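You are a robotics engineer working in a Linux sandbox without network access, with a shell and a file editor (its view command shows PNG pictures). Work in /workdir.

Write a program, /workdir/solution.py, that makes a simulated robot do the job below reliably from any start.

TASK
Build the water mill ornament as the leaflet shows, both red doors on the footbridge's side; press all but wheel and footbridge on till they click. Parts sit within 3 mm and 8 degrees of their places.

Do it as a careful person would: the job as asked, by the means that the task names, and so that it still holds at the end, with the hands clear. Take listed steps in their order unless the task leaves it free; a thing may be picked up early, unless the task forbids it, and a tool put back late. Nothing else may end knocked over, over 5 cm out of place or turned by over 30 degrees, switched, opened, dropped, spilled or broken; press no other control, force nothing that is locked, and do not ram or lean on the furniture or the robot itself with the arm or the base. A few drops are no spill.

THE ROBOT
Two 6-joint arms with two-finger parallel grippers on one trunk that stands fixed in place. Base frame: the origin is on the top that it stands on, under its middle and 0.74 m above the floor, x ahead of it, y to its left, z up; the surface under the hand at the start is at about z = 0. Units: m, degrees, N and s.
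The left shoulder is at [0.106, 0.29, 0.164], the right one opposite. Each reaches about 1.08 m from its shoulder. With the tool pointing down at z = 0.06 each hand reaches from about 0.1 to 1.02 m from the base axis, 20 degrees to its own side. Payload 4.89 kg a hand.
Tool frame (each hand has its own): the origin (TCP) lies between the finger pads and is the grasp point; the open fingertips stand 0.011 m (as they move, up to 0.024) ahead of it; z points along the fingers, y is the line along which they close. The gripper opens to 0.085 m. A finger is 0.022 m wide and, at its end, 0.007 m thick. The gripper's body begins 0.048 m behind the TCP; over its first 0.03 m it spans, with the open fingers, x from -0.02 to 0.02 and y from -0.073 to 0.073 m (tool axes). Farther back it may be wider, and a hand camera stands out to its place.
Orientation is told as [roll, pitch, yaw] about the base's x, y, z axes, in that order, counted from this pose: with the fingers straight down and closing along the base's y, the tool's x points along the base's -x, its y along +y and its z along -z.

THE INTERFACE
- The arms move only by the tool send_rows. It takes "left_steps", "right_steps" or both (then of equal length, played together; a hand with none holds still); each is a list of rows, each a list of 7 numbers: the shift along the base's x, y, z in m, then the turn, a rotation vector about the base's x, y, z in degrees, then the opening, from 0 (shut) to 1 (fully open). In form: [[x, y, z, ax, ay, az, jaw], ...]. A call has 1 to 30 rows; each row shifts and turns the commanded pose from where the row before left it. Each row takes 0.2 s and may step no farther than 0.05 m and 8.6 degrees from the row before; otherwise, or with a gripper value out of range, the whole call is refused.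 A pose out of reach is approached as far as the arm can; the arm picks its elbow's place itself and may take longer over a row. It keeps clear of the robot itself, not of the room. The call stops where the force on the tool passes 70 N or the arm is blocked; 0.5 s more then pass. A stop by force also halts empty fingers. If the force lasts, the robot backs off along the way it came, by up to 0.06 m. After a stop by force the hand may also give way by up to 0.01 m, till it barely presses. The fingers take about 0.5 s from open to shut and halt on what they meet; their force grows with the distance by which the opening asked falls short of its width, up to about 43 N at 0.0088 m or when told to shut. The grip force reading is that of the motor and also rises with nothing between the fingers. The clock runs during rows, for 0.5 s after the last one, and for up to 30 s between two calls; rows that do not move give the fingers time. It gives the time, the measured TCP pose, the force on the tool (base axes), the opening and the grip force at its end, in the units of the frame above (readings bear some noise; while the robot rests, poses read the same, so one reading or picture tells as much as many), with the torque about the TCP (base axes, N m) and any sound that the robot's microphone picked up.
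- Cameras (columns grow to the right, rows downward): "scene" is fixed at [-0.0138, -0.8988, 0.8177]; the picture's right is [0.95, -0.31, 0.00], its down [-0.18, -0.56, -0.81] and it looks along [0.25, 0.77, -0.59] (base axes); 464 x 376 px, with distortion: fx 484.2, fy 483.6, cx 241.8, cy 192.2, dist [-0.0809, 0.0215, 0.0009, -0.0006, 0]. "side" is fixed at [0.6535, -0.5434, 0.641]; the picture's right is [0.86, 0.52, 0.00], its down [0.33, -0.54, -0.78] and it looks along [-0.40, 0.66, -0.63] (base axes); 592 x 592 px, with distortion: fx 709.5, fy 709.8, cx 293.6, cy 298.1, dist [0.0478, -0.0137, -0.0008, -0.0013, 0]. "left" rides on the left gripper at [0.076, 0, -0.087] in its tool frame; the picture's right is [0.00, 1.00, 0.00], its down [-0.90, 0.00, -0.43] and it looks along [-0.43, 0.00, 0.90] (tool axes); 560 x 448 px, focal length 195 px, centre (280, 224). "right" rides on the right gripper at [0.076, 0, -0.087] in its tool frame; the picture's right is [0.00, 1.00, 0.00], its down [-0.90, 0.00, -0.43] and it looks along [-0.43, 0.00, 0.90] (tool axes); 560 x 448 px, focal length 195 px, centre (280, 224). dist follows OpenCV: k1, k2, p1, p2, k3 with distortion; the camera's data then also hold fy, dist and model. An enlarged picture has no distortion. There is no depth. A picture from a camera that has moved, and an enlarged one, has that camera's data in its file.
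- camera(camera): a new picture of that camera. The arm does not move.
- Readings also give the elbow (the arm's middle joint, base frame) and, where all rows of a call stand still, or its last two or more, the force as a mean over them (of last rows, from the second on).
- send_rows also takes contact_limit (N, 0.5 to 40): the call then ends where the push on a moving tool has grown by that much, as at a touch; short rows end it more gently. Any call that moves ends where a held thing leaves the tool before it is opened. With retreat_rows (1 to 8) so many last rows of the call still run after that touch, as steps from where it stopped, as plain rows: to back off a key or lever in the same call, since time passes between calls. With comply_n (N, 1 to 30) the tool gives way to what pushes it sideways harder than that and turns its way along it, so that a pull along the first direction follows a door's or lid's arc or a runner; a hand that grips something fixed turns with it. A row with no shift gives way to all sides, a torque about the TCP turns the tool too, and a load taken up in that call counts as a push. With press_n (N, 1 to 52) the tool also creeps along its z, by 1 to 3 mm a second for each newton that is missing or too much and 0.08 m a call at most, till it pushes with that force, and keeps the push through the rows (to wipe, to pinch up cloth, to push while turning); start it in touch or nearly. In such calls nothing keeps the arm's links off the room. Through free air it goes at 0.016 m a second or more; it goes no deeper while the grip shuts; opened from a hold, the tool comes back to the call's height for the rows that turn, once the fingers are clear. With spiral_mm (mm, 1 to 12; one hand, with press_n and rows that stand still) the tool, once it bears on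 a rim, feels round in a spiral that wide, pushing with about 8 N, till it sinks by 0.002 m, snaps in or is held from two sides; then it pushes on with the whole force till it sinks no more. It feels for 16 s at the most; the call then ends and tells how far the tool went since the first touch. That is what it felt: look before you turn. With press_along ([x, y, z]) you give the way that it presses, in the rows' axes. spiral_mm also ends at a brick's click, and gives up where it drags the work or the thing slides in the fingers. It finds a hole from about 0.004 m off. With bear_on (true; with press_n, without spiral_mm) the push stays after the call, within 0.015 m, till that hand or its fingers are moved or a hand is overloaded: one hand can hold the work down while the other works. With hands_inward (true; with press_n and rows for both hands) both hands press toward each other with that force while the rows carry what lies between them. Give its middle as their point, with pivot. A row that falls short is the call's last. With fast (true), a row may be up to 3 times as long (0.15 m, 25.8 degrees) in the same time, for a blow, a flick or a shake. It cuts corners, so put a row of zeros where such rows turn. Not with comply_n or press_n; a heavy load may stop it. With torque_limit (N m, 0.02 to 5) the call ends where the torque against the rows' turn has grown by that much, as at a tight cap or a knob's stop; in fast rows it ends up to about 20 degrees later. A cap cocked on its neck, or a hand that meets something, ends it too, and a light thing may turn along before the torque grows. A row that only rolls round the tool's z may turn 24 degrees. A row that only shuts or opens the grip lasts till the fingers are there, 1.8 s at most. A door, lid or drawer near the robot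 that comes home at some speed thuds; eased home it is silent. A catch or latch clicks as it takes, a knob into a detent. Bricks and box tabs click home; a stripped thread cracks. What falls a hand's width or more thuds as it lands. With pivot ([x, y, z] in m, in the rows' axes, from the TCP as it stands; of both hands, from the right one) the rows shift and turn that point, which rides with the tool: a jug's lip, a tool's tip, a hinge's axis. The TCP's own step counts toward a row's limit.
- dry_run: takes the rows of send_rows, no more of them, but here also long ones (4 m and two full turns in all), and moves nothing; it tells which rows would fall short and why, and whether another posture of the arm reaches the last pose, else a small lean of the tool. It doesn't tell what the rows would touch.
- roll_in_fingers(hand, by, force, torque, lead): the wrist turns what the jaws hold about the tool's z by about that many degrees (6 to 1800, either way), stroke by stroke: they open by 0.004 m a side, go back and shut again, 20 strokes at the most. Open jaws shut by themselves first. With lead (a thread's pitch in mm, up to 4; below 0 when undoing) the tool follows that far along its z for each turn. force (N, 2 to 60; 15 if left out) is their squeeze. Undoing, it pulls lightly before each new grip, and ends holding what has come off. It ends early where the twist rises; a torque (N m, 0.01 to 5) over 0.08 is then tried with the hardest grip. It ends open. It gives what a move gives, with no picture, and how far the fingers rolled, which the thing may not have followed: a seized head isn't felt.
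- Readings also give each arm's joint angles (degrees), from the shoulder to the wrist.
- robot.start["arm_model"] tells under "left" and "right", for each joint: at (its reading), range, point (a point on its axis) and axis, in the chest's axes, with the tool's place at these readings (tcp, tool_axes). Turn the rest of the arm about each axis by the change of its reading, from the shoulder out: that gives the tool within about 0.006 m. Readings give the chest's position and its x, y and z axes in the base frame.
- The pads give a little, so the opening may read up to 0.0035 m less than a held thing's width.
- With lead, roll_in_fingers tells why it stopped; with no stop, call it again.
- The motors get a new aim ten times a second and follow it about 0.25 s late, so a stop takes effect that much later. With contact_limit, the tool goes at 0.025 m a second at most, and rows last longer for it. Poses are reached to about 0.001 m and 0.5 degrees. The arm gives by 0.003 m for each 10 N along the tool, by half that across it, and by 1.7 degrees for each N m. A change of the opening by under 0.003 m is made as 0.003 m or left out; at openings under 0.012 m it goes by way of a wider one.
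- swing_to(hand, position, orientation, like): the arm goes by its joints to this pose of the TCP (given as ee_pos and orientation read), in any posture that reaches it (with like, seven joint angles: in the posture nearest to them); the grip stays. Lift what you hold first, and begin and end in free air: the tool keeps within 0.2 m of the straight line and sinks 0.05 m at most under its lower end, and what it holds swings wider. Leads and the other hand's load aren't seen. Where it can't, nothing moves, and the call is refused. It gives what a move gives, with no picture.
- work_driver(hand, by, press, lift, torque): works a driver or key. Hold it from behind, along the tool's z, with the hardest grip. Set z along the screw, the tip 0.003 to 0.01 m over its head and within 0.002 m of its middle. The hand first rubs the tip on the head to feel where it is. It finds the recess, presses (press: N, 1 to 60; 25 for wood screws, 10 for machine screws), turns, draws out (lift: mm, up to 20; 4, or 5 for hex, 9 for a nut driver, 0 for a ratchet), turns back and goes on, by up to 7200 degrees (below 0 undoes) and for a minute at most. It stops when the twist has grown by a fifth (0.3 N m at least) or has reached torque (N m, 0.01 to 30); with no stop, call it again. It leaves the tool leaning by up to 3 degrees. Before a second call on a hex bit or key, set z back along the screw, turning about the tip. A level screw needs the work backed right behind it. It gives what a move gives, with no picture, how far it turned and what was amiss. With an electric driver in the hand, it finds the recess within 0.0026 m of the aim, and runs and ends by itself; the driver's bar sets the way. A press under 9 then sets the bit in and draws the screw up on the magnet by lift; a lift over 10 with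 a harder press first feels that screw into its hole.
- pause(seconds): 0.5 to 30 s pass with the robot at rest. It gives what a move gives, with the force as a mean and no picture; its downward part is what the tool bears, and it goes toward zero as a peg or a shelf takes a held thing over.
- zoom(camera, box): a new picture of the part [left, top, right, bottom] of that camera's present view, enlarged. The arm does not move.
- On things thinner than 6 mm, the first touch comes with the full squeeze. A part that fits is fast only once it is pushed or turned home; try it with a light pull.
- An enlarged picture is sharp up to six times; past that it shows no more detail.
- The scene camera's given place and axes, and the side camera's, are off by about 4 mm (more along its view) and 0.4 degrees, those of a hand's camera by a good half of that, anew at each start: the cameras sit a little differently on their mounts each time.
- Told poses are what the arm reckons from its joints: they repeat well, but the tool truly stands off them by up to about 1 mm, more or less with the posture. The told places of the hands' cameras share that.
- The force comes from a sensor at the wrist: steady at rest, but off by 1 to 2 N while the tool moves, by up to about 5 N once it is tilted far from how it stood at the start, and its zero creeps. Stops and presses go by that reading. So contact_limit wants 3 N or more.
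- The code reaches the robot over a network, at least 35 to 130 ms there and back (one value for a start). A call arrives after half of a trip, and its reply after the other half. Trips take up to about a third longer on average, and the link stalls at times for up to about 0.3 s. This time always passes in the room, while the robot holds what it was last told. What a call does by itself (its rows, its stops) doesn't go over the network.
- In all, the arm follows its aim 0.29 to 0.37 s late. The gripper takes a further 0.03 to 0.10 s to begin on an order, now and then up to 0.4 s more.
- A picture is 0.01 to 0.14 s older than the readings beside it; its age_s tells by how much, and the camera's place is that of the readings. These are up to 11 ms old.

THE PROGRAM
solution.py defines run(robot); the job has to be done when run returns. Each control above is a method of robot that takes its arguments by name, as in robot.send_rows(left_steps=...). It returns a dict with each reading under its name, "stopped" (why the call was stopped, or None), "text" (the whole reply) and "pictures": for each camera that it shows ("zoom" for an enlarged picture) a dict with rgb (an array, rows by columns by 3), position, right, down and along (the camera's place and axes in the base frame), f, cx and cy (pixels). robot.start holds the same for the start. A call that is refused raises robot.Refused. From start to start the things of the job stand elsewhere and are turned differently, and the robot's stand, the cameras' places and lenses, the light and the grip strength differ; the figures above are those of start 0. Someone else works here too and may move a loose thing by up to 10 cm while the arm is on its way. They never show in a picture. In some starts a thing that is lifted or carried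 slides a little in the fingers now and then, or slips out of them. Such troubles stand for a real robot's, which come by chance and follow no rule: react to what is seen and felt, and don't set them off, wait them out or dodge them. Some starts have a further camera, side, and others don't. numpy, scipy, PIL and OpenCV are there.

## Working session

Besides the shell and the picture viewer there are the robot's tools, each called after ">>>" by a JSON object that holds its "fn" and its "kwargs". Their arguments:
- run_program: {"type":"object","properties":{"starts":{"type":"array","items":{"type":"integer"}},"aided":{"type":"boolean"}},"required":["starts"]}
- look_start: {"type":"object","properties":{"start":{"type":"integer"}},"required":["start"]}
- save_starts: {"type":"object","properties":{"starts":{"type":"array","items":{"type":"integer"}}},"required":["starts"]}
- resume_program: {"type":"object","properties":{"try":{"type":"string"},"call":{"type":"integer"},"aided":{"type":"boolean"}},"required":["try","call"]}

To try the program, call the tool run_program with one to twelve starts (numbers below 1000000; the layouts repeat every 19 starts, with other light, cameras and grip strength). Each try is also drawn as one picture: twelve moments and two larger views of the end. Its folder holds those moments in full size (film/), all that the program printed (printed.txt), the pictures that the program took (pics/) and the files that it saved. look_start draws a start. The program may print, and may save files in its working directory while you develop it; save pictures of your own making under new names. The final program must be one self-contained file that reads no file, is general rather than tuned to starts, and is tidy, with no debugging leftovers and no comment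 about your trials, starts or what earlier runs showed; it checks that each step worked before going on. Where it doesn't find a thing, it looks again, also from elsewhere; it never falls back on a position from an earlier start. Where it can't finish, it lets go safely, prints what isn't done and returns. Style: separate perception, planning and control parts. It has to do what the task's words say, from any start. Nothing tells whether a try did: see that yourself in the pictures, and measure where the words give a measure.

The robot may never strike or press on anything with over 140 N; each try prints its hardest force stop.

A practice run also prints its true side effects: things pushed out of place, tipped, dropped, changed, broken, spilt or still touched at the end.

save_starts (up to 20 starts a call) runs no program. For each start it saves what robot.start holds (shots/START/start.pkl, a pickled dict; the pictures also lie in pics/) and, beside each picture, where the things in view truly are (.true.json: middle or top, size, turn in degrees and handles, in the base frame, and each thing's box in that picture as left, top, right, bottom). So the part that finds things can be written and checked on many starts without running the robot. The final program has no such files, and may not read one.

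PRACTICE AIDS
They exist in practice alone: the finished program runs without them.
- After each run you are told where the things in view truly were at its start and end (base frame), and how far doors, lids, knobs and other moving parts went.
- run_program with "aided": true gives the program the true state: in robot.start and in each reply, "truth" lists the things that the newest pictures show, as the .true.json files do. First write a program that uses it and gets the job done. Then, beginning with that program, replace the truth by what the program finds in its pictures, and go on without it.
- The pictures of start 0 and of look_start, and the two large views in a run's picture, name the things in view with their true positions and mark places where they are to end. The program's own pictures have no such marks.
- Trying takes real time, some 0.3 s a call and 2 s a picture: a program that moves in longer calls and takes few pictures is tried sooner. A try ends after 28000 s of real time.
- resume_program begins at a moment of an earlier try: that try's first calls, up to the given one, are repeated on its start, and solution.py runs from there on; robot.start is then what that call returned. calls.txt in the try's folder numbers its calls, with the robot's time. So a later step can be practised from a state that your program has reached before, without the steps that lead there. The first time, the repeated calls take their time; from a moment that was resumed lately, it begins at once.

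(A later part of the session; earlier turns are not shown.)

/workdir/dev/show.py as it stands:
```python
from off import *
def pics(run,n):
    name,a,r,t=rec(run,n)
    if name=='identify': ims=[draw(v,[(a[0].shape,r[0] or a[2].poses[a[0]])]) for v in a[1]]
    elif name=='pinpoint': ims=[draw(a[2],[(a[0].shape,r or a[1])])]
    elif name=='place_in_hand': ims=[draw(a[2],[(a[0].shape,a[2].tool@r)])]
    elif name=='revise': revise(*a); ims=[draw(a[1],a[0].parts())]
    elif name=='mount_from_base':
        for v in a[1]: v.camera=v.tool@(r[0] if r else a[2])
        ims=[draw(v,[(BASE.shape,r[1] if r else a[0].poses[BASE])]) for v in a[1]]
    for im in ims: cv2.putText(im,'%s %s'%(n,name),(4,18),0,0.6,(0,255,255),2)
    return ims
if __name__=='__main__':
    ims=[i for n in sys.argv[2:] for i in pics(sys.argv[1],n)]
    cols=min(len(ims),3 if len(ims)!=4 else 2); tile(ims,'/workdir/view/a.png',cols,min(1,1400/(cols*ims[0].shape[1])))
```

>>> {"fn": "run_program", "kwargs": {"starts": [2,27,18], "aided": true}}

```text
start 2: the program ran to its end; ended at 959 s after 489 calls; force stops 0; side effects: none; picture: runs/016_start2/film.png
truly, at the start (base frame, m): ornament rock base middle [0.304, 0.051, 0.038], turned -90.0 degrees; mill wheel middle [0.284, -0.148, 0.047], turned -90.0 degrees; footbridge middle [0.384, -0.153, 0.019], turned -90.0 degrees; air stone middle [0.492, 0.094, 0.016], turned -145.0 degrees; stone mill storey middle [0.353, 0.281, 0.032], turned -174.0 degrees; timbered mill storey middle [0.436, 0.254, 0.029], turned -46.0 degrees; mill roof middle [0.434, 0.168, 0.03], turned -90.0 degrees; chimney pot middle [0.342, -0.143, 0.016], turned 102.0 degrees; green plastic plant middle [0.472, -0.032, 0.015], turned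 37.0 degrees; red plastic plant middle [0.448, -0.078, 0.015], turned -2.0 degrees; orange towel middle [0.439, 0.519, 0.022], its own corners [[0.529, 0.53, 0.003], [0.446, 0.619, 0.003], [0.355, 0.63, 0.022], [0.358, 0.391, 0.005]], 30% lying open; water mill leaflet middle [0.645, 0.056, 0.133], turned -90.0 degrees; wooden wheel rest middle [0.284, -0.148, 0.031], turned -90.0 degrees; blue project board middle [0.354, 0.052, 0.005], turned -90.0 degrees
truly, at the end (base frame, m): ornament rock base middle [0.305, 0.052, 0.038], turned -90.0 degrees; mill wheel middle [0.324, 0.021, 0.061], turned -90.0 degrees; footbridge middle [0.384, -0.153, 0.019], turned -90.0 degrees; air stone middle [0.329, -0.021, 0.038], turned -70.0 degrees; stone mill storey middle [0.325, 0.083, 0.05], turned -91.0 degrees; timbered mill storey middle [0.325, 0.083, 0.087], turned -91.0 degrees; mill roof middle [0.325, 0.083, 0.122], turned -90.0 degrees; chimney pot middle [0.342, -0.143, 0.016], turned 102.0 degrees; green plastic plant middle [0.472, -0.032, 0.015], turned 37.0 degrees; red plastic plant middle [0.448, -0.078, 0.015], turned -2.0 degrees; orange towel middle [0.439, 0.519, 0.022], its own corners [[0.529, 0.53, 0.003], [0.446, 0.619, 0.003], [0.355, 0.63, 0.022], [0.358, 0.391, 0.005]], 30% lying open; blue project board middle [0.354, 0.053, 0.005], turned -90.0 degrees; water mill leaflet middle [0.645, 0.056, 0.133], turned -90.0 degrees
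The air stone is on.
The wheel is on.
The stone storey is on.
The timbered storey is on.
The roof is on.
Setback: the chimney pot is not as it seemed.
Setback: the chimney pot is not as it seemed.
Setback: the chimney pot is not as it seemed.
Setback: the chimney pot is not as it seemed.
Setback: the chimney pot is not as it seemed.
Setback: the chimney pot is not as it seemed.
Setback: the chimney pot is not as it seemed.
Setback: the chimney pot is not as it seemed.
Setback: the chimney pot is not as it seemed.
Setback: the chimney pot is not as it seemed.
Could not clear the hand: a pose is out of reach.
Not done: chimney pot, footbridge, green plant, red plant.

start 27: the program ran to its end; ended at 794 s after 414 calls; force stops 0; side effects: none; picture: runs/016_start27/film.png
truly, at the start (base frame, m): ornament rock base middle [0.22, 0.043, 0.038], turned -92.0 degrees; mill wheel middle [0.194, -0.156, 0.047], turned -92.0 degrees; footbridge middle [0.331, -0.13, 0.019], turned 170.0 degrees; air stone middle [0.362, 0.21, 0.016], turned -131.0 degrees; stone mill storey middle [0.332, 0.318, 0.032], turned -142.0 degrees; timbered mill storey middle [0.244, 0.227, 0.029], turned -136.0 degrees; mill roof middle [0.352, 0.155, 0.03], turned -92.0 degrees; chimney pot middle [0.251, -0.133, 0.016], turned 170.0 degrees; green plastic plant middle [0.368, -0.042, 0.015], turned -64.0 degrees; red plastic plant middle [0.355, 0.018, 0.015], turned -38.0 degrees; water mill leaflet middle [0.54, 0.062, 0.133], turned -91.0 degrees; orange towel middle [0.339, 0.519, 0.022], its own corners [[0.429, 0.531, 0.003], [0.346, 0.62, 0.003], [0.254, 0.63, 0.022], [0.258, 0.391, 0.005]], 30% lying open; blue project board middle [0.269, 0.042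, 0.005], turned -92.0 degrees; wooden wheel rest middle [0.194, -0.156, 0.031], turned -92.0 degrees
truly, at the end (base frame, m): ornament rock base middle [0.22, 0.043, 0.038], turned -92.0 degrees; mill wheel middle [0.239, 0.012, 0.061], turned -92.0 degrees; footbridge middle [0.331, -0.13, 0.019], turned 170.0 degrees; air stone middle [0.241, -0.03, 0.038], turned -88.0 degrees; stone mill storey middle [0.24, 0.074, 0.05], turned -92.0 degrees; timbered mill storey middle [0.24, 0.074, 0.087], turned -92.0 degrees; mill roof middle [0.24, 0.074, 0.122], turned -92.0 degrees; chimney pot middle [0.251, -0.133, 0.016], turned 170.0 degrees; green plastic plant middle [0.368, -0.042, 0.015], turned -64.0 degrees; red plastic plant middle [0.355, 0.018, 0.015], turned -38.0 degrees; orange towel middle [0.339, 0.519, 0.022], its own corners [[0.429, 0.531, 0.003], [0.346, 0.62, 0.003], [0.254, 0.63, 0.022], [0.258, 0.391, 0.005]], 30% lying open; blue project board middle [0.269, 0.043, 0.005], turned -92.0 degrees
The air stone is on.
The wheel is on.
The stone storey is on.
The timbered storey is on.
The roof is on.
Setback: the chimney pot is not as it seemed.
Setback: the chimney pot is not as it seemed.
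Setback: the chimney pot is not as it seemed.
Setback: the chimney pot is not as it seemed.
Setback: the chimney pot is not as it seemed.
Setback: the chimney pot is not as it seemed.
Setback: the chimney pot is not as it seemed.
Setback: the chimney pot is not as it seemed.
Setback: the chimney pot is not as it seemed.
Setback: the chimney pot is not as it seemed.
Could not clear the hand: a pose is out of reach.
Not done: chimney pot, footbridge, green plant, red plant.

start 18: the program crashed; ended at 454 s after 270 calls; force stops 0; side effects: wm lower is still touched; picture: runs/016_start18/film.png
truly, at the start (base frame, m): ornament rock base middle [0.22, -0.001, 0.038], turned -90.0 degrees; mill wheel middle [0.2, -0.2, 0.047], turned -90.0 degrees; footbridge middle [0.312, -0.216, 0.019], turned 2.0 degrees; air stone middle [0.317, -0.141, 0.016], turned 142.0 degrees; stone mill storey middle [0.164, 0.229, 0.032], turned -59.0 degrees; timbered mill storey middle [0.317, 0.204, 0.029], turned -62.0 degrees; mill roof middle [0.397, 0.109, 0.03], turned 3.0 degrees; chimney pot middle [0.393, -0.066, 0.016], turned -113.0 degrees; green plastic plant middle [0.357, 0.013, 0.015], turned 92.0 degrees; red plastic plant middle [0.398, -0.155, 0.015], turned 79.0 degrees; water mill leaflet middle [0.548, 0.013, 0.133], turned -91.0 degrees
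truly, at the end (base frame, m): ornament rock base middle [0.221, -0.001, 0.038], turned -90.0 degrees; mill wheel middle [0.24, -0.032, 0.061], turned -90.0 degrees; footbridge middle [0.312, -0.216, 0.019], turned 2.0 degrees; air stone middle [0.244, -0.074, 0.038], turned 73.0 degrees; stone mill storey middle [0.28, 0.001, 0.345], turned 0.0 degrees; timbered mill storey middle [0.317, 0.204, 0.029], turned -62.0 degrees; mill roof middle [0.397, 0.109, 0.03], turned 3.0 degrees; chimney pot middle [0.393, -0.066, 0.016], turned -113.0 degrees; green plastic plant middle [0.357, 0.013, 0.015], turned 92.0 degrees; red plastic plant middle [0.398, -0.155, 0.015], turned 79.0 degrees; blue project board middle [0.27, 0.0, 0.005], turned -90.0 degrees; water mill leaflet middle [0.548, 0.013, 0.133], turned -91.0 degrees; wooden wheel rest middle [0.2, -0.2, 0.031], turned -90.0 degrees
Setback: the air stone is not as it seemed.
Setback: the air stone is not as it seemed.
Setback: the air stone is not as it seemed.
Setback: the air stone is not as it seemed.
Setback: the air stone is not as it seemed.
Setback: the air stone is not as it seemed.
Setback: the air stone is not as it seemed.
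The air stone is on.
The wheel is on.
Setback: the stone storey does not go onto its seat.
Traceback (most recent call last):
  File "solution.py", line 1995, in run
    try: _run(robot)
         ~~~~^^^^^^^
  File "solution.py", line 1918, in run
    builder.build()
    ~~~~~~~~~~~~~^^
  File "solution.py", line 1849, in build
    if self.take_step():
       ~~~~~~~~~~~~~~^^
  File "solution.py", line 1860, in take_step
    self.hands.empty()
    ~~~~~~~~~~~~~~~~^^
  File "solution.py", line 1814, in empty
    self.set_down(self.planner.way_down(self.mover.load))
                  ~~~~~~~~~~~~~~~~~~~~~^^^^^^^^^^^^^^^^^
  File "solution.py", line 1970, in g
    t0=time.process_time(); r=f(self,*a,**k); self._dt=time.process_time()-t0
                              ~^^^^^^^^^^^^^
  File "solution.py", line 1276, in way_down
    for rest, spot in itertools.product(rests, self.free_spots(part, bodies)):
                                               ~~~~~~~~~~~~~~~^^^^^^^^^^^^^^
  File "solution.py", line 1223, in free_spots
    away = np.linalg.norm(points - self.scene.poses[part].p, axis=1) + 2 * np.abs(grid[:, 0])
                                   ~~~~~~~~~~~~~~~~^^^^^^
KeyError: Part(name='stone storey', shape=<<run_path>.Shape object at 0x7f0ed97b0770>, seat=(-32.0, 18.0, 18.0), lead=6, pinches=(Pinch(axis=0, x=(-25, 25), y=(-25, 25), z=(0, 40), cost=0.0), Pinch(axis=1, x=(-25, 25), y=(-25, 25), z=(0, 40), cost=0.0)), push=Push(point=(0, 0, 45), opening=0, headings=range(0, 360, 90)), axle=None, same=(array([[1., 0., 0.],
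       [0., 1., 0.],
       [0., 0., 1.]]),), alike=(array([[1., 0., 0.],
       [0., 1., 0.],
       [0., 0., 1.]]), array([[ 0., -1.,  0.],
       [ 1.,  0.,  0.],
       [ 0.,  0.,  1.]]), array([[-1., -0.,  0.],
       [ 0., -1.,  0.],
       [ 0.,  0.,  1.]]), array([[-0.,  1.,  0.],
       [-1., -0.,  0.],
       [ 0.,  0.,  1.]])), leafy=False)
```

```bash
cd /workdir; grep -v "revise  " runs/016_start18/log.txt | cut -c1-230 | head -120; grep "identify chim" runs/016_start2/log.txt runs/016_start27/log.txt | cut -c1-220| awk 'NR%12==1'; grep -c '!!' dev/p1.out
```

```text
9/10 #1 revise base:[225.4 -0.3 9.1|0.2 0.1 -89.9] T-err[8.2 1.9 0.1] tilt0 yaw-90.0 0.6s
18/32 #2 mount_from_base d[4.3 -1.0 -2.1|0.3 -0.3 -0.1] [222.1 -2.7 9.0|-0.0 -0.1 -89.9] True 1.4s
18/32 #3 revise wheel rest:[203.4 -199.6 8.6|-2.4 2.3 -179.8] T-err[ 2.5 -0.5 -0.4] tilt0 yaw-90.0 air stone:[311.6 -150.9 16.8|91.9 -51.7 139.8] T-err[ 1.5 -1.3  0.5] tilt90 yaw142.0 wheel:[201.4 -202.7 46.5|1.9 -1.0 -91.2] T-err
22/47 #4 identify air stone n2 [323.7 -133.8 16.0|90.1 -52.5 -39.3] sure=True d[12.1 17.1 -0.8|0.2 2.1 179.5] sh0.35 ag0.83 T-err[-0.3 -1.3 -0. ] tilt90 yaw142.0 0.7s
38/77 #6 mount_from_base d[1.5 0.7 -0.8|0.1 0.0 -0.1] [222.4 -2.2 9.0|-0.0 -0.0 -89.7] True 1.4s
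38/77 MOVE air stone left cost 7.1 lean 30/60 w14 gap5.0 tip [ 0.    0.22 11.38] to [312.1 -138.8 9.0|0.0 0.0 150.0]
44/91 #8 pinpoint air stone d[0.4 1.0 0.0|-0.0 -0.0 1.4] sh0.48 ag0.85 T-err[ 0.4 -0.5  0. ] tilt90 yaw142.0 0.1s
47/98    feel False off [-0.9  -0.19 -0.34] F [-0.1 -0.8  2.2] 
48/100    feel False off [ 0.62 -0.83  0.15] F [ 0.  -0.2  2.5] 0.002
49/102    shut 0.0136 37.6 F [-0.2 -0.9  2.3]
54/113 #9 place_in_hand air stone d[0.0 0.0 0.0|0.0 0.0 0.0] sh0.43 ag0.27 T-err[ 1.  -0.1  1.2] tilt0 yaw75.0 0.1s
59/120    trim d[-0.6 -0.3 -0.2|0.0 0.2 -0.4]
61/123    feel True off [-0.2   0.02  4.03] F [-0.3 -0.6 -0.2] 0.001
63/129    feel False off [ 1.1  -0.42 -0.89] F [-0.3 -1.1 -1.3] 
67/135 #10 identify air stone n2 [311.9 -139.4 9.0|-0.0 -0.1 68.5] sure=False d[-0.2 -0.6 -0.0|0.1 -0.0 -81.5] sh0.37 ag0.75 T-err[ 0.9 -0.4 -0. ] tilt0 yaw75.0 0.5s
69/138 #11 identify air stone n3 [311.8 -139.4 9.0|-0.0 -0.0 59.5] sure=False d[-0.3 -0.6 0.0|0.0 -0.0 -90.5] sh0.28 ag0.76 T-err[ 0.8 -0.4  0. ] tilt0 yaw75.0 0.6s
71/142 #12 identify air stone n4 [312.4 -138.5 9.0|-0.0 0.1 59.8] sure=False d[0.3 0.3 -0.0|-0.1 -0.0 -90.2] sh0.27 ag0.75 T-err[ 1.4  0.5 -0. ] tilt0 yaw75.0 0.7s
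71/142 SETBACK the air stone is not as it seemed @ inspect < build_in < take_step < build < run
76/145 #14 revise air stone:[313.9 -138.5 8.0|-1.2 -0.1 15.4] T-err[ 2.8  0.7 -1. ] tilt0 yaw75.0 0.8s
80/153 #15 identify air stone n2 [312.7 -139.3 9.0|0.0 -0.0 -60.4] sure=False d[-1.2 -0.8 1.0|1.3 -0.5 -75.8] sh0.33 ag0.70 T-err[ 1.7 -0.3 -0. ] tilt0 yaw75.0 0.4s
82/156 #16 identify air stone n3 [312.7 -139.2 9.0|-0.0 -0.1 -66.6] sure=False d[-1.2 -0.7 1.1|1.2 -0.6 -82.0] sh0.29 ag0.74 T-err[ 1.7 -0.2  0. ] tilt0 yaw75.0 0.6s
84/160 #17 identify air stone n4 [312.7 -139.2 9.0|0.0 0.0 -64.1] sure=False d[-1.2 -0.7 1.1|1.3 -0.5 -79.4] sh0.25 ag0.73 T-err[ 1.7 -0.2  0. ] tilt0 yaw75.0 0.7s
84/160 SETBACK the air stone is not as it seemed @ inspect < build_in < take_step < build < run
89/164 #19 revise air stone:[313.3 -138.0 9.8|-1.8 -0.7 11.5] T-err[2.1 1.3 0.8] tilt0 yaw75.0 0.6s
93/172 #20 identify air stone n2 [312.5 -139.6 9.0|-0.0 -0.0 -75.8] sure=False d[-0.8 -1.6 -0.8|2.0 -0.4 -87.2] sh0.33 ag0.69 T-err[ 1.5 -0.6 -0. ] tilt0 yaw75.0 0.5s
95/175 #21 identify air stone n3 [311.4 -138.1 9.0|-0.0 -0.0 -69.9] sure=False d[-2.0 -0.1 -0.8|2.0 -0.3 -81.4] sh0.23 ag0.72 T-err[0.4 1.  0. ] tilt0 yaw75.0 0.7s
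97/179 #22 identify air stone n4 [312.3 -138.4 9.0|0.0 0.0 -73.9] sure=False d[-1.1 -0.4 -0.8|2.0 -0.4 -85.4] sh0.22 ag0.71 T-err[ 1.3  0.6 -0. ] tilt0 yaw75.0 0.8s
97/179 SETBACK the air stone is not as it seemed @ inspect < build_in < take_step < build < run
102/183 #24 revise air stone:[313.7 -138.6 9.1|-1.3 -0.9 8.2] T-err[2.5 0.7 0.1] tilt0 yaw75.0 0.9s
106/190 #25 identify air stone n2 [312.4 -139.5 9.0|0.1 -0.0 140.7] sure=False d[-1.3 -1.0 -0.1|-0.6 2.0 132.6] sh0.34 ag0.71 T-err[ 1.4 -0.5  0. ] tilt0 yaw75.0 0.5s
108/194 #26 identify air stone n3 [312.4 -139.5 9.0|0.0 0.1 139.6] sure=False d[-1.3 -0.9 -0.1|-0.7 1.9 131.4] sh0.29 ag0.76 T-err[ 1.4 -0.5 -0. ] tilt0 yaw75.0 0.6s
110/198 #27 identify air stone n4 [312.0 -139.6 9.0|0.0 0.0 141.0] sure=False d[-1.7 -1.0 -0.1|-0.7 2.0 132.9] sh0.25 ag0.77 T-err[ 1.  -0.6  0. ] tilt0 yaw75.0 0.9s
110/198 SETBACK the air stone is not as it seemed @ inspect < build_in < take_step < build < run
115/202 #29 revise air stone:[313.8 -139.0 9.3|-1.0 -0.8 14.6] T-err[2.5 0.2 0.3] tilt0 yaw75.0 0.8s
119/209 #30 identify air stone n2 [312.5 -139.3 9.0|0.0 0.0 63.9] sure=False d[-1.3 -0.4 -0.3|0.3 1.4 49.3] sh0.34 ag0.72 T-err[ 1.5 -0.3 -0. ] tilt0 yaw75.0 0.5s
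121/212 #31 identify air stone n3 [312.6 -138.9 9.0|0.0 0.0 65.8] sure=False d[-1.2 0.0 -0.3|0.3 1.4 51.2] sh0.26 ag0.76 T-err[1.6 0.1 0. ] tilt0 yaw75.0 0.5s
123/218 #32 identify air stone n4 [312.6 -139.0 31.0|-180.0 0.0 63.4] sure=False d[-1.1 -0.0 21.7|-138.9 -112.5 -0.5] sh0.20 ag0.73 T-err[ 1.6  0.  -0. ] tilt0 yaw75.0 0.9s
123/218 SETBACK the air stone is not as it seemed @ inspect < build_in < take_step < build < run
128/224 #34 revise air stone:[313.7 -138.7 8.4|-1.0 -0.4 16.5] T-err[ 2.5  0.5 -0.6] tilt0 yaw75.0 0.9s
132/232 #35 identify air stone n2 [312.4 -139.5 9.0|0.0 0.0 -69.1] sure=False d[-1.2 -0.8 0.6|1.2 -0.1 -85.7] sh0.35 ag0.69 T-err[ 1.4 -0.5  0. ] tilt0 yaw75.0 0.4s
134/234 #36 identify air stone n3 [311.5 -138.2 9.0|-0.1 0.0 -62.9] sure=False d[-2.2 0.5 0.6|1.1 -0.0 -79.4] sh0.25 ag0.74 T-err[0.5 0.8 0. ] tilt0 yaw75.0 0.7s
136/239 #37 identify air stone n4 [311.5 -138.2 9.0|-0.0 0.1 -77.3] sure=False d[-2.2 0.5 0.5|1.2 -0.1 -93.9] sh0.21 ag0.71 T-err[ 0.5  0.8 -0. ] tilt0 yaw75.0 1.0s
136/239 SETBACK the air stone is not as it seemed @ inspect < build_in < take_step < build < run
141/245 #39 revise air stone:[313.6 -139.1 8.0|-0.8 -0.3 -4.4] T-err[ 2.6  0.1 -1. ] tilt0 yaw75.0 0.9s
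145/253 #40 identify air stone n2 [312.2 -139.6 9.0|-0.0 -0.0 -68.4] sure=False d[-1.4 -0.5 1.1|0.9 -0.2 -64.0] sh0.33 ag0.73 T-err[ 1.2 -0.6  0. ] tilt0 yaw75.0 0.5s
147/256 #41 identify air stone n3 [312.3 -139.4 9.0|0.0 0.0 -76.9] sure=False d[-1.3 -0.3 1.0|0.9 -0.3 -72.5] sh0.23 ag0.75 T-err[ 1.3 -0.4  0. ] tilt0 yaw75.0 0.8s
149/260 #42 identify air stone n4 [311.0 -139.3 9.0|-0.1 -0.0 -76.9] sure=False d[-2.7 -0.2 1.0|0.8 -0.3 -72.5] sh0.24 ag0.74 T-err[-0.  -0.3 -0. ] tilt0 yaw75.0 0.6s
149/260 SETBACK the air stone is not as it seemed @ inspect < build_in < take_step < build < run
154/266 #44 revise air stone:[314.2 -138.4 8.2|-0.3 -1.9 -1.1] T-err[ 2.9  0.6 -0.8] tilt0 yaw75.0 0.8s
158/274 #45 identify air stone n2 [311.0 -138.6 9.0|0.0 -0.0 -55.9] sure=True d[-3.2 -0.2 0.8|1.2 1.5 -54.8] sh0.36 ag0.74 T-err[ 0.   0.4 -0. ] tilt0 yaw75.0 0.3s
158/274 MOVE air stone left cost 1.6 lean 0/0 w14 gap5.0 tip [ 0. -0.  5.] to [244.7 -74.1 27.0|0.0 -0.0 150.3]
163/282 #46 pinpoint air stone d[0.5 -0.4 -0.0|0.0 0.0 0.8] sh0.56 ag0.80 T-err[ 0.6  0.  -0. ] tilt0 yaw75.0 0.1s
165/287    feel False off [-0.24  0.06 -0.74] F [-0.8  0.2  1.1] 
166/289    feel False off [-0.15  0.36 -0.34] F [-0.1  0.2  0.7] 0.002
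167/291    shut 0.0136 38.0 F [-0.5  0.2  0.8]
170/300    feel False off [ 0.33  0.99 -0.14] F [-0.6  0.7  0.7] 
172/300 #47 place_in_hand air stone d[0.0 0.0 0.0|0.0 0.0 0.0] sh0.25 ag0.66 T-err[ 0.1 -0.1 -0.1] tilt0 yaw71.0 0.1s
173/300 #48 pinpoint base d[-0.9 -0.1 -0.3|-0.1 0.2 0.1] sh0.38 ag0.55 T-err[ 4.6  0.  -0.3] tilt0 yaw-90.0 0.2s
177/305    trim d[-0.1 0.1 0.6|-0.3 -0.4 -0.1]
179/310    feel True off [ 0.05 -0.28  4.67] F [-0.3 -0.1  1.3] 0.001
182/314    ! ['heard: snap']
183/316    press (10, 16, 22)  n3 d[0.2 0.1 -1.4|-0.4 -0.2 -0.1] F [ 0.1 -2.3  2.7]
185/322    feel False off [-0.8  -0.93  0.7 ] F [-0.1  0.6 -0.3] 
194/332 #51 identify wheel n2 [201.0 -200.2 46.6|3.2 0.3 -89.2] sure=True d[-0.4 2.5 0.1|1.3 -1.3 2.0] sh0.17 ag0.71 T-err[ 1.  -0.2 -0.4] tilt0 yaw-90.0 0.6s
194/332 MOVE wheel left cost 1.4 lean 8/7 w19 gap5.0 tip [1.27 0.   9.34] to [239.9 -32.1 60.8|0.0 0.0 -89.6]
198/340 #52 pinpoint wheel d[0.4 -0.9 0.0|0.0 0.0 -0.7] sh0.20 ag0.56 T-err[ 1.4 -1.1 -0.4] tilt0 yaw-90.0 0.1s
200/346    feel False off [-0.67  0.63 -0.05] F [-0.3  0.6  0.2] 
201/348    feel False off [ 0.46 -0.11  0.23] F [0.1 0.  0.8] 0.002
202/349    shut 0.0184 37.7 F [ 0.2 -0.3  1.3]
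207/358 #53 place_in_hand wheel d[0.0 0.0 0.0|0.0 0.0 0.0] sh0.07 ag0.31 T-err[ 0.4 -0.2  0.8] tilt0 yaw-90.0 0.1s
208/358 #54 pinpoint base d[0.9 -0.1 -0.1|-0.2 0.0 -0.1] sh0.41 ag0.54 T-err[ 4.5  0.  -0.1] tilt0 yaw-90.0 0.2s
211/362    trim d[0.0 0.2 -0.1|-0.3 0.4 0.0]
213/367    feel True off [ 0.15 -0.53  4.16] F [-0.1 -0.4  0.9] 0.001
215/373    feel False off [-0.27  0.06  1.1 ] F [-0.7 -0.4 -0.5] 
219/379 #55 identify wheel n2 [240.2 -31.8 60.7|-3.0 0.7 -89.3] sure=True d[-0.5 0.3 -0.1|0.7 3.0 0.5] sh0.16 ag0.51 T-err[ 0.2 -0.8 -0.3] tilt0 yaw-90.0 0.7s
219/379    seated True d[-0.5 0.3 -0.1|0.7 3.0 0.5]
228/391 #58 identify stone storey n2 [164.9 228.6 9.0|-0.0 -0.0 -58.3] sure=True d[0.3 1.5 1.0|0.6 0.4 90.1] sh0.27 ag0.79 T-err[ 0.9 -0.4 -0.5] tilt0 yaw-59.0 1.1s
228/391 MOVE stone storey left cost 1.8 lean 7/7 w50 gap5.0 tip [ 1.21  0.   13.88] to [240.4 29.9 27.0|0.0 0.0 -89.8]
233/402 #59 pinpoint stone storey d[-0.7 0.5 -0.0|0.0 0.0 -0.0] sh0.50 ag0.81 T-err[ 0.2  0.1 -0.5] tilt0 yaw-59.0 0.1s
235/407    feel False off [ 1.14 -0.35  0.8 ] F [-0.5 -0.1  1. ] 
236/409    feel False off [ 0.17  0.12 -0.3 ] F [0.  0.1 0.6] 0.002
237/411    shut 0.05 37.5 F [-0.3 -0.3  1.2]
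241/422    feel False off [-0.13 -0.02  1.52] F [-0.4 -0.2  3.5] 
243/422 #60 place_in_hand stone storey d[0.0 0.0 0.0|0.0 0.0 0.0] sh0.05 ag0.08 T-err[ 0.3 -0.2 22. ] tilt0 yaw-90.0 0.1s
244/422 #61 pinpoint base d[0.5 0.1 0.0|0.0 -0.2 0.1] sh0.34 ag0.56 T-err[4.9 0.2 0. ] tilt0 yaw-90.0 0.2s
246/425    feel True off [-0.18 -0.27 14.92] F [-0.7  0.2  1.6] 
250/434    feel True off [0.36 0.32 2.02] F [0.  0.2 1.8] 
252/434 #62 place_in_hand stone storey d[0.0 0.0 0.0|0.0 0.0 0.0] sh0.06 ag0.18 T-err[ 0.1  0.3 22.5] tilt0 yaw-90.0 0.1s
253/434 #63 pinpoint base d[0.2 0.1 0.5|0.1 -0.3 0.0] sh0.34 ag0.53 T-err[5.  0.3 0.5] tilt0 yaw-90.0 0.1s
255/436    feel True off [-0.28 -0.33 14.53] F [-0.3  0.2  2.4] 
260/446    feel False off [ 0.12 -0.17  1.72] F [-0.7  1.   3.4] 
262/446 #64 place_in_hand stone storey d[0.0 0.0 0.0|0.0 0.0 0.0] sh0.06 ag0.13 T-err[-0.1 -0.1 22.2] tilt0 yaw-90.0 0.1s
263/446 #65 pinpoint base d[0.2 -0.2 0.3|0.1 -0.2 -0.1] sh0.32 ag0.53 T-err[5.1 0.1 0.3] tilt0 yaw-90.0 0.1s
265/449    feel True off [-0.07  0.   14.83] F [-0.5  0.5  2.2] 
265/449 SETBACK the stone storey does not go onto its seat @ insert < carry_out < g < make_move < build_in
270/454 #67 revise chimney pot:moved [257.1 346.9 5.8|85.1 37.7 74.9] T-err[-125.1  410.6   -9.4] tilt88 yaw-113.0 1.1s
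270/454 END cpu 57
runs/016_start2/log.txt:320/600 #48 identify chimney pot n2 [377.5 395.1 6.3|-122.5 38.6 63.0] sure=False d[16.9 -3.8 0.2|40.8 120.6 -105.4] sh0.12 ag0.28 T-err[ 25.6 539.  -14.4] tilt88 yaw102.0 0.6s
runs/016_start2/log.txt:394/754 #68 identify chimney pot n3 [369.1 408.2 6.9|87.7 37.4 -14.1] sure=False d[-13.5 11.2 -0.8|-2.0 3.6 88.9] sh0.08 ag0.29 T-err[ 24.7 540.4  -8.8] tilt88 yaw102.0 0.7s
runs/016_start2/log.txt:468/913 #88 identify chimney pot n3 [379.8 392.9 7.6|-92.4 37.5 75.9] sure=False d[18.7 -10.0 0.9|-35.8 -137.9 109.3] sh0.06 ag0.35 T-err[ 27.1 538.3  -8.8] tilt88 yaw102.0 0.8s
runs/016_start27/log.txt:374/720 #64 identify chimney pot n2 None sure=False None  T[0.251, -0.133, 0.016] 0.2s
2
```

```bash
cd /workdir/dev && grep -h "chim" ../runs/016_start2/log.txt ../runs/016_start27/log.txt | grep revise | sed 's/.*\(#[0-9]*\).*\(chimney[^t]*t[^t]*tilt\).*/\1 \2/' | cut -c1-150 | awk 'NR<4|| (NR>12 && NR<17)'; OMP_NUM_THREADS=1 python3 show.py 016_start18 4 10 60 55 53
```

```text
#3 chimney pot:[360.6 398.9 6.0|82.6 38.4 79.5] T-err[ 29.5 540.8  -8.9] tilt
#52 chimney pot:[360.7 402.9 6.3|86.4 37.4 75.0] T-err[ 29.4 543.5  -9.2] tilt
#56 chimney pot:[360.6 402.9 7.4|92.6 38.9 82.7] T-err[ 29.5 544.2  -9. ] tilt
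#51 chimney pot:[265.4 396.0 -1.0|1.5 0.6 57.3] T-err[ 14.7 528.9  -6. ] tilt
#54 chimney pot:[259.4 396.1 7.2|84.5 35.7 73.4] T-err[ 19.  526.6  -7.9] tilt
#57 chimney pot:[260.1 401.4 6.0|81.5 40.9 67.3] T-err[ 19.6 531.2  -8.8] tilt
#60 chimney pot:[259.7 399.9 6.7|85.2 36.8 73.0] T-err[ 19.3 530.2  -8.5] tilt
```

View /workdir/view/a.png

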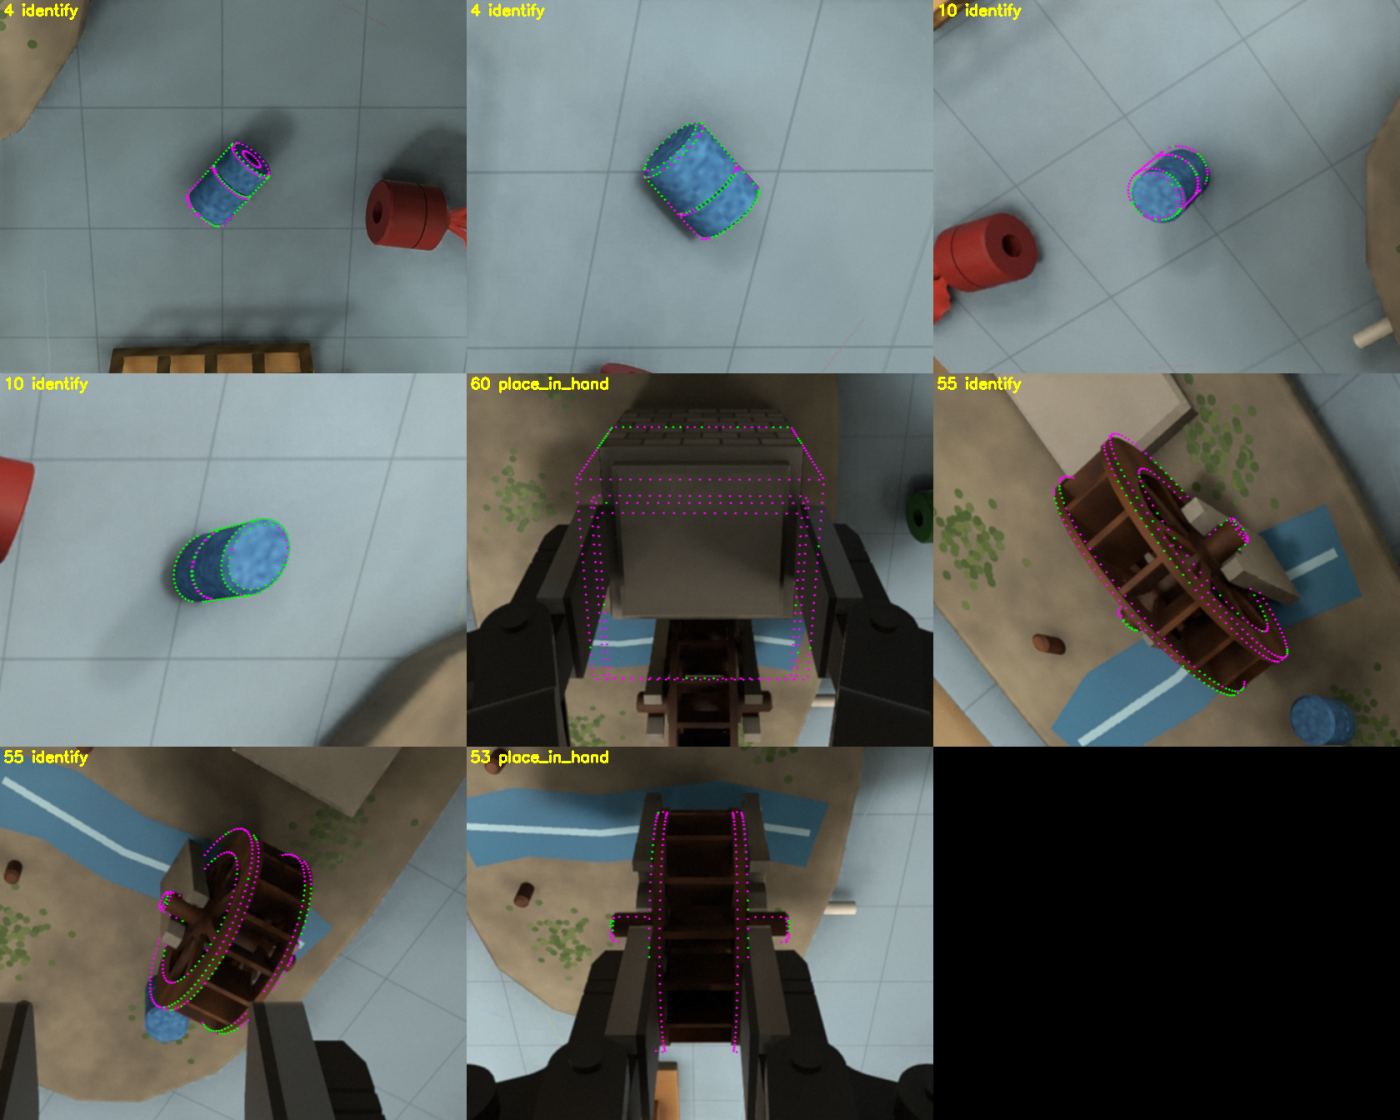

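```bash
cd /workdir; ls; wc -l src/*; ls runs | tail -20
```

```text
dev
old
pics
runs
shots
solution.py
src
start0
view
   18 src/00_head.py
  203 src/10_geometry.py
  190 src/20_model.py
   34 src/25_gripper.py
  248 src/30_fit.py
  293 src/40_scene.py
   66 src/50_kin.py
  318 src/55_plan.py
  150 src/70_control.py
  122 src/75_eyes.py
  161 src/80_hands.py
   96 src/85_job.py
 1899 total
010_start18
011_start18
012_start25
013_start19
013_start20
013_start22
013_start23
013_start24
013_start26
013_start27
013_start28
013_start29
013_start31
013_start33
013_start34
014_start2
015_start2
016_start18
016_start2
016_start27
```

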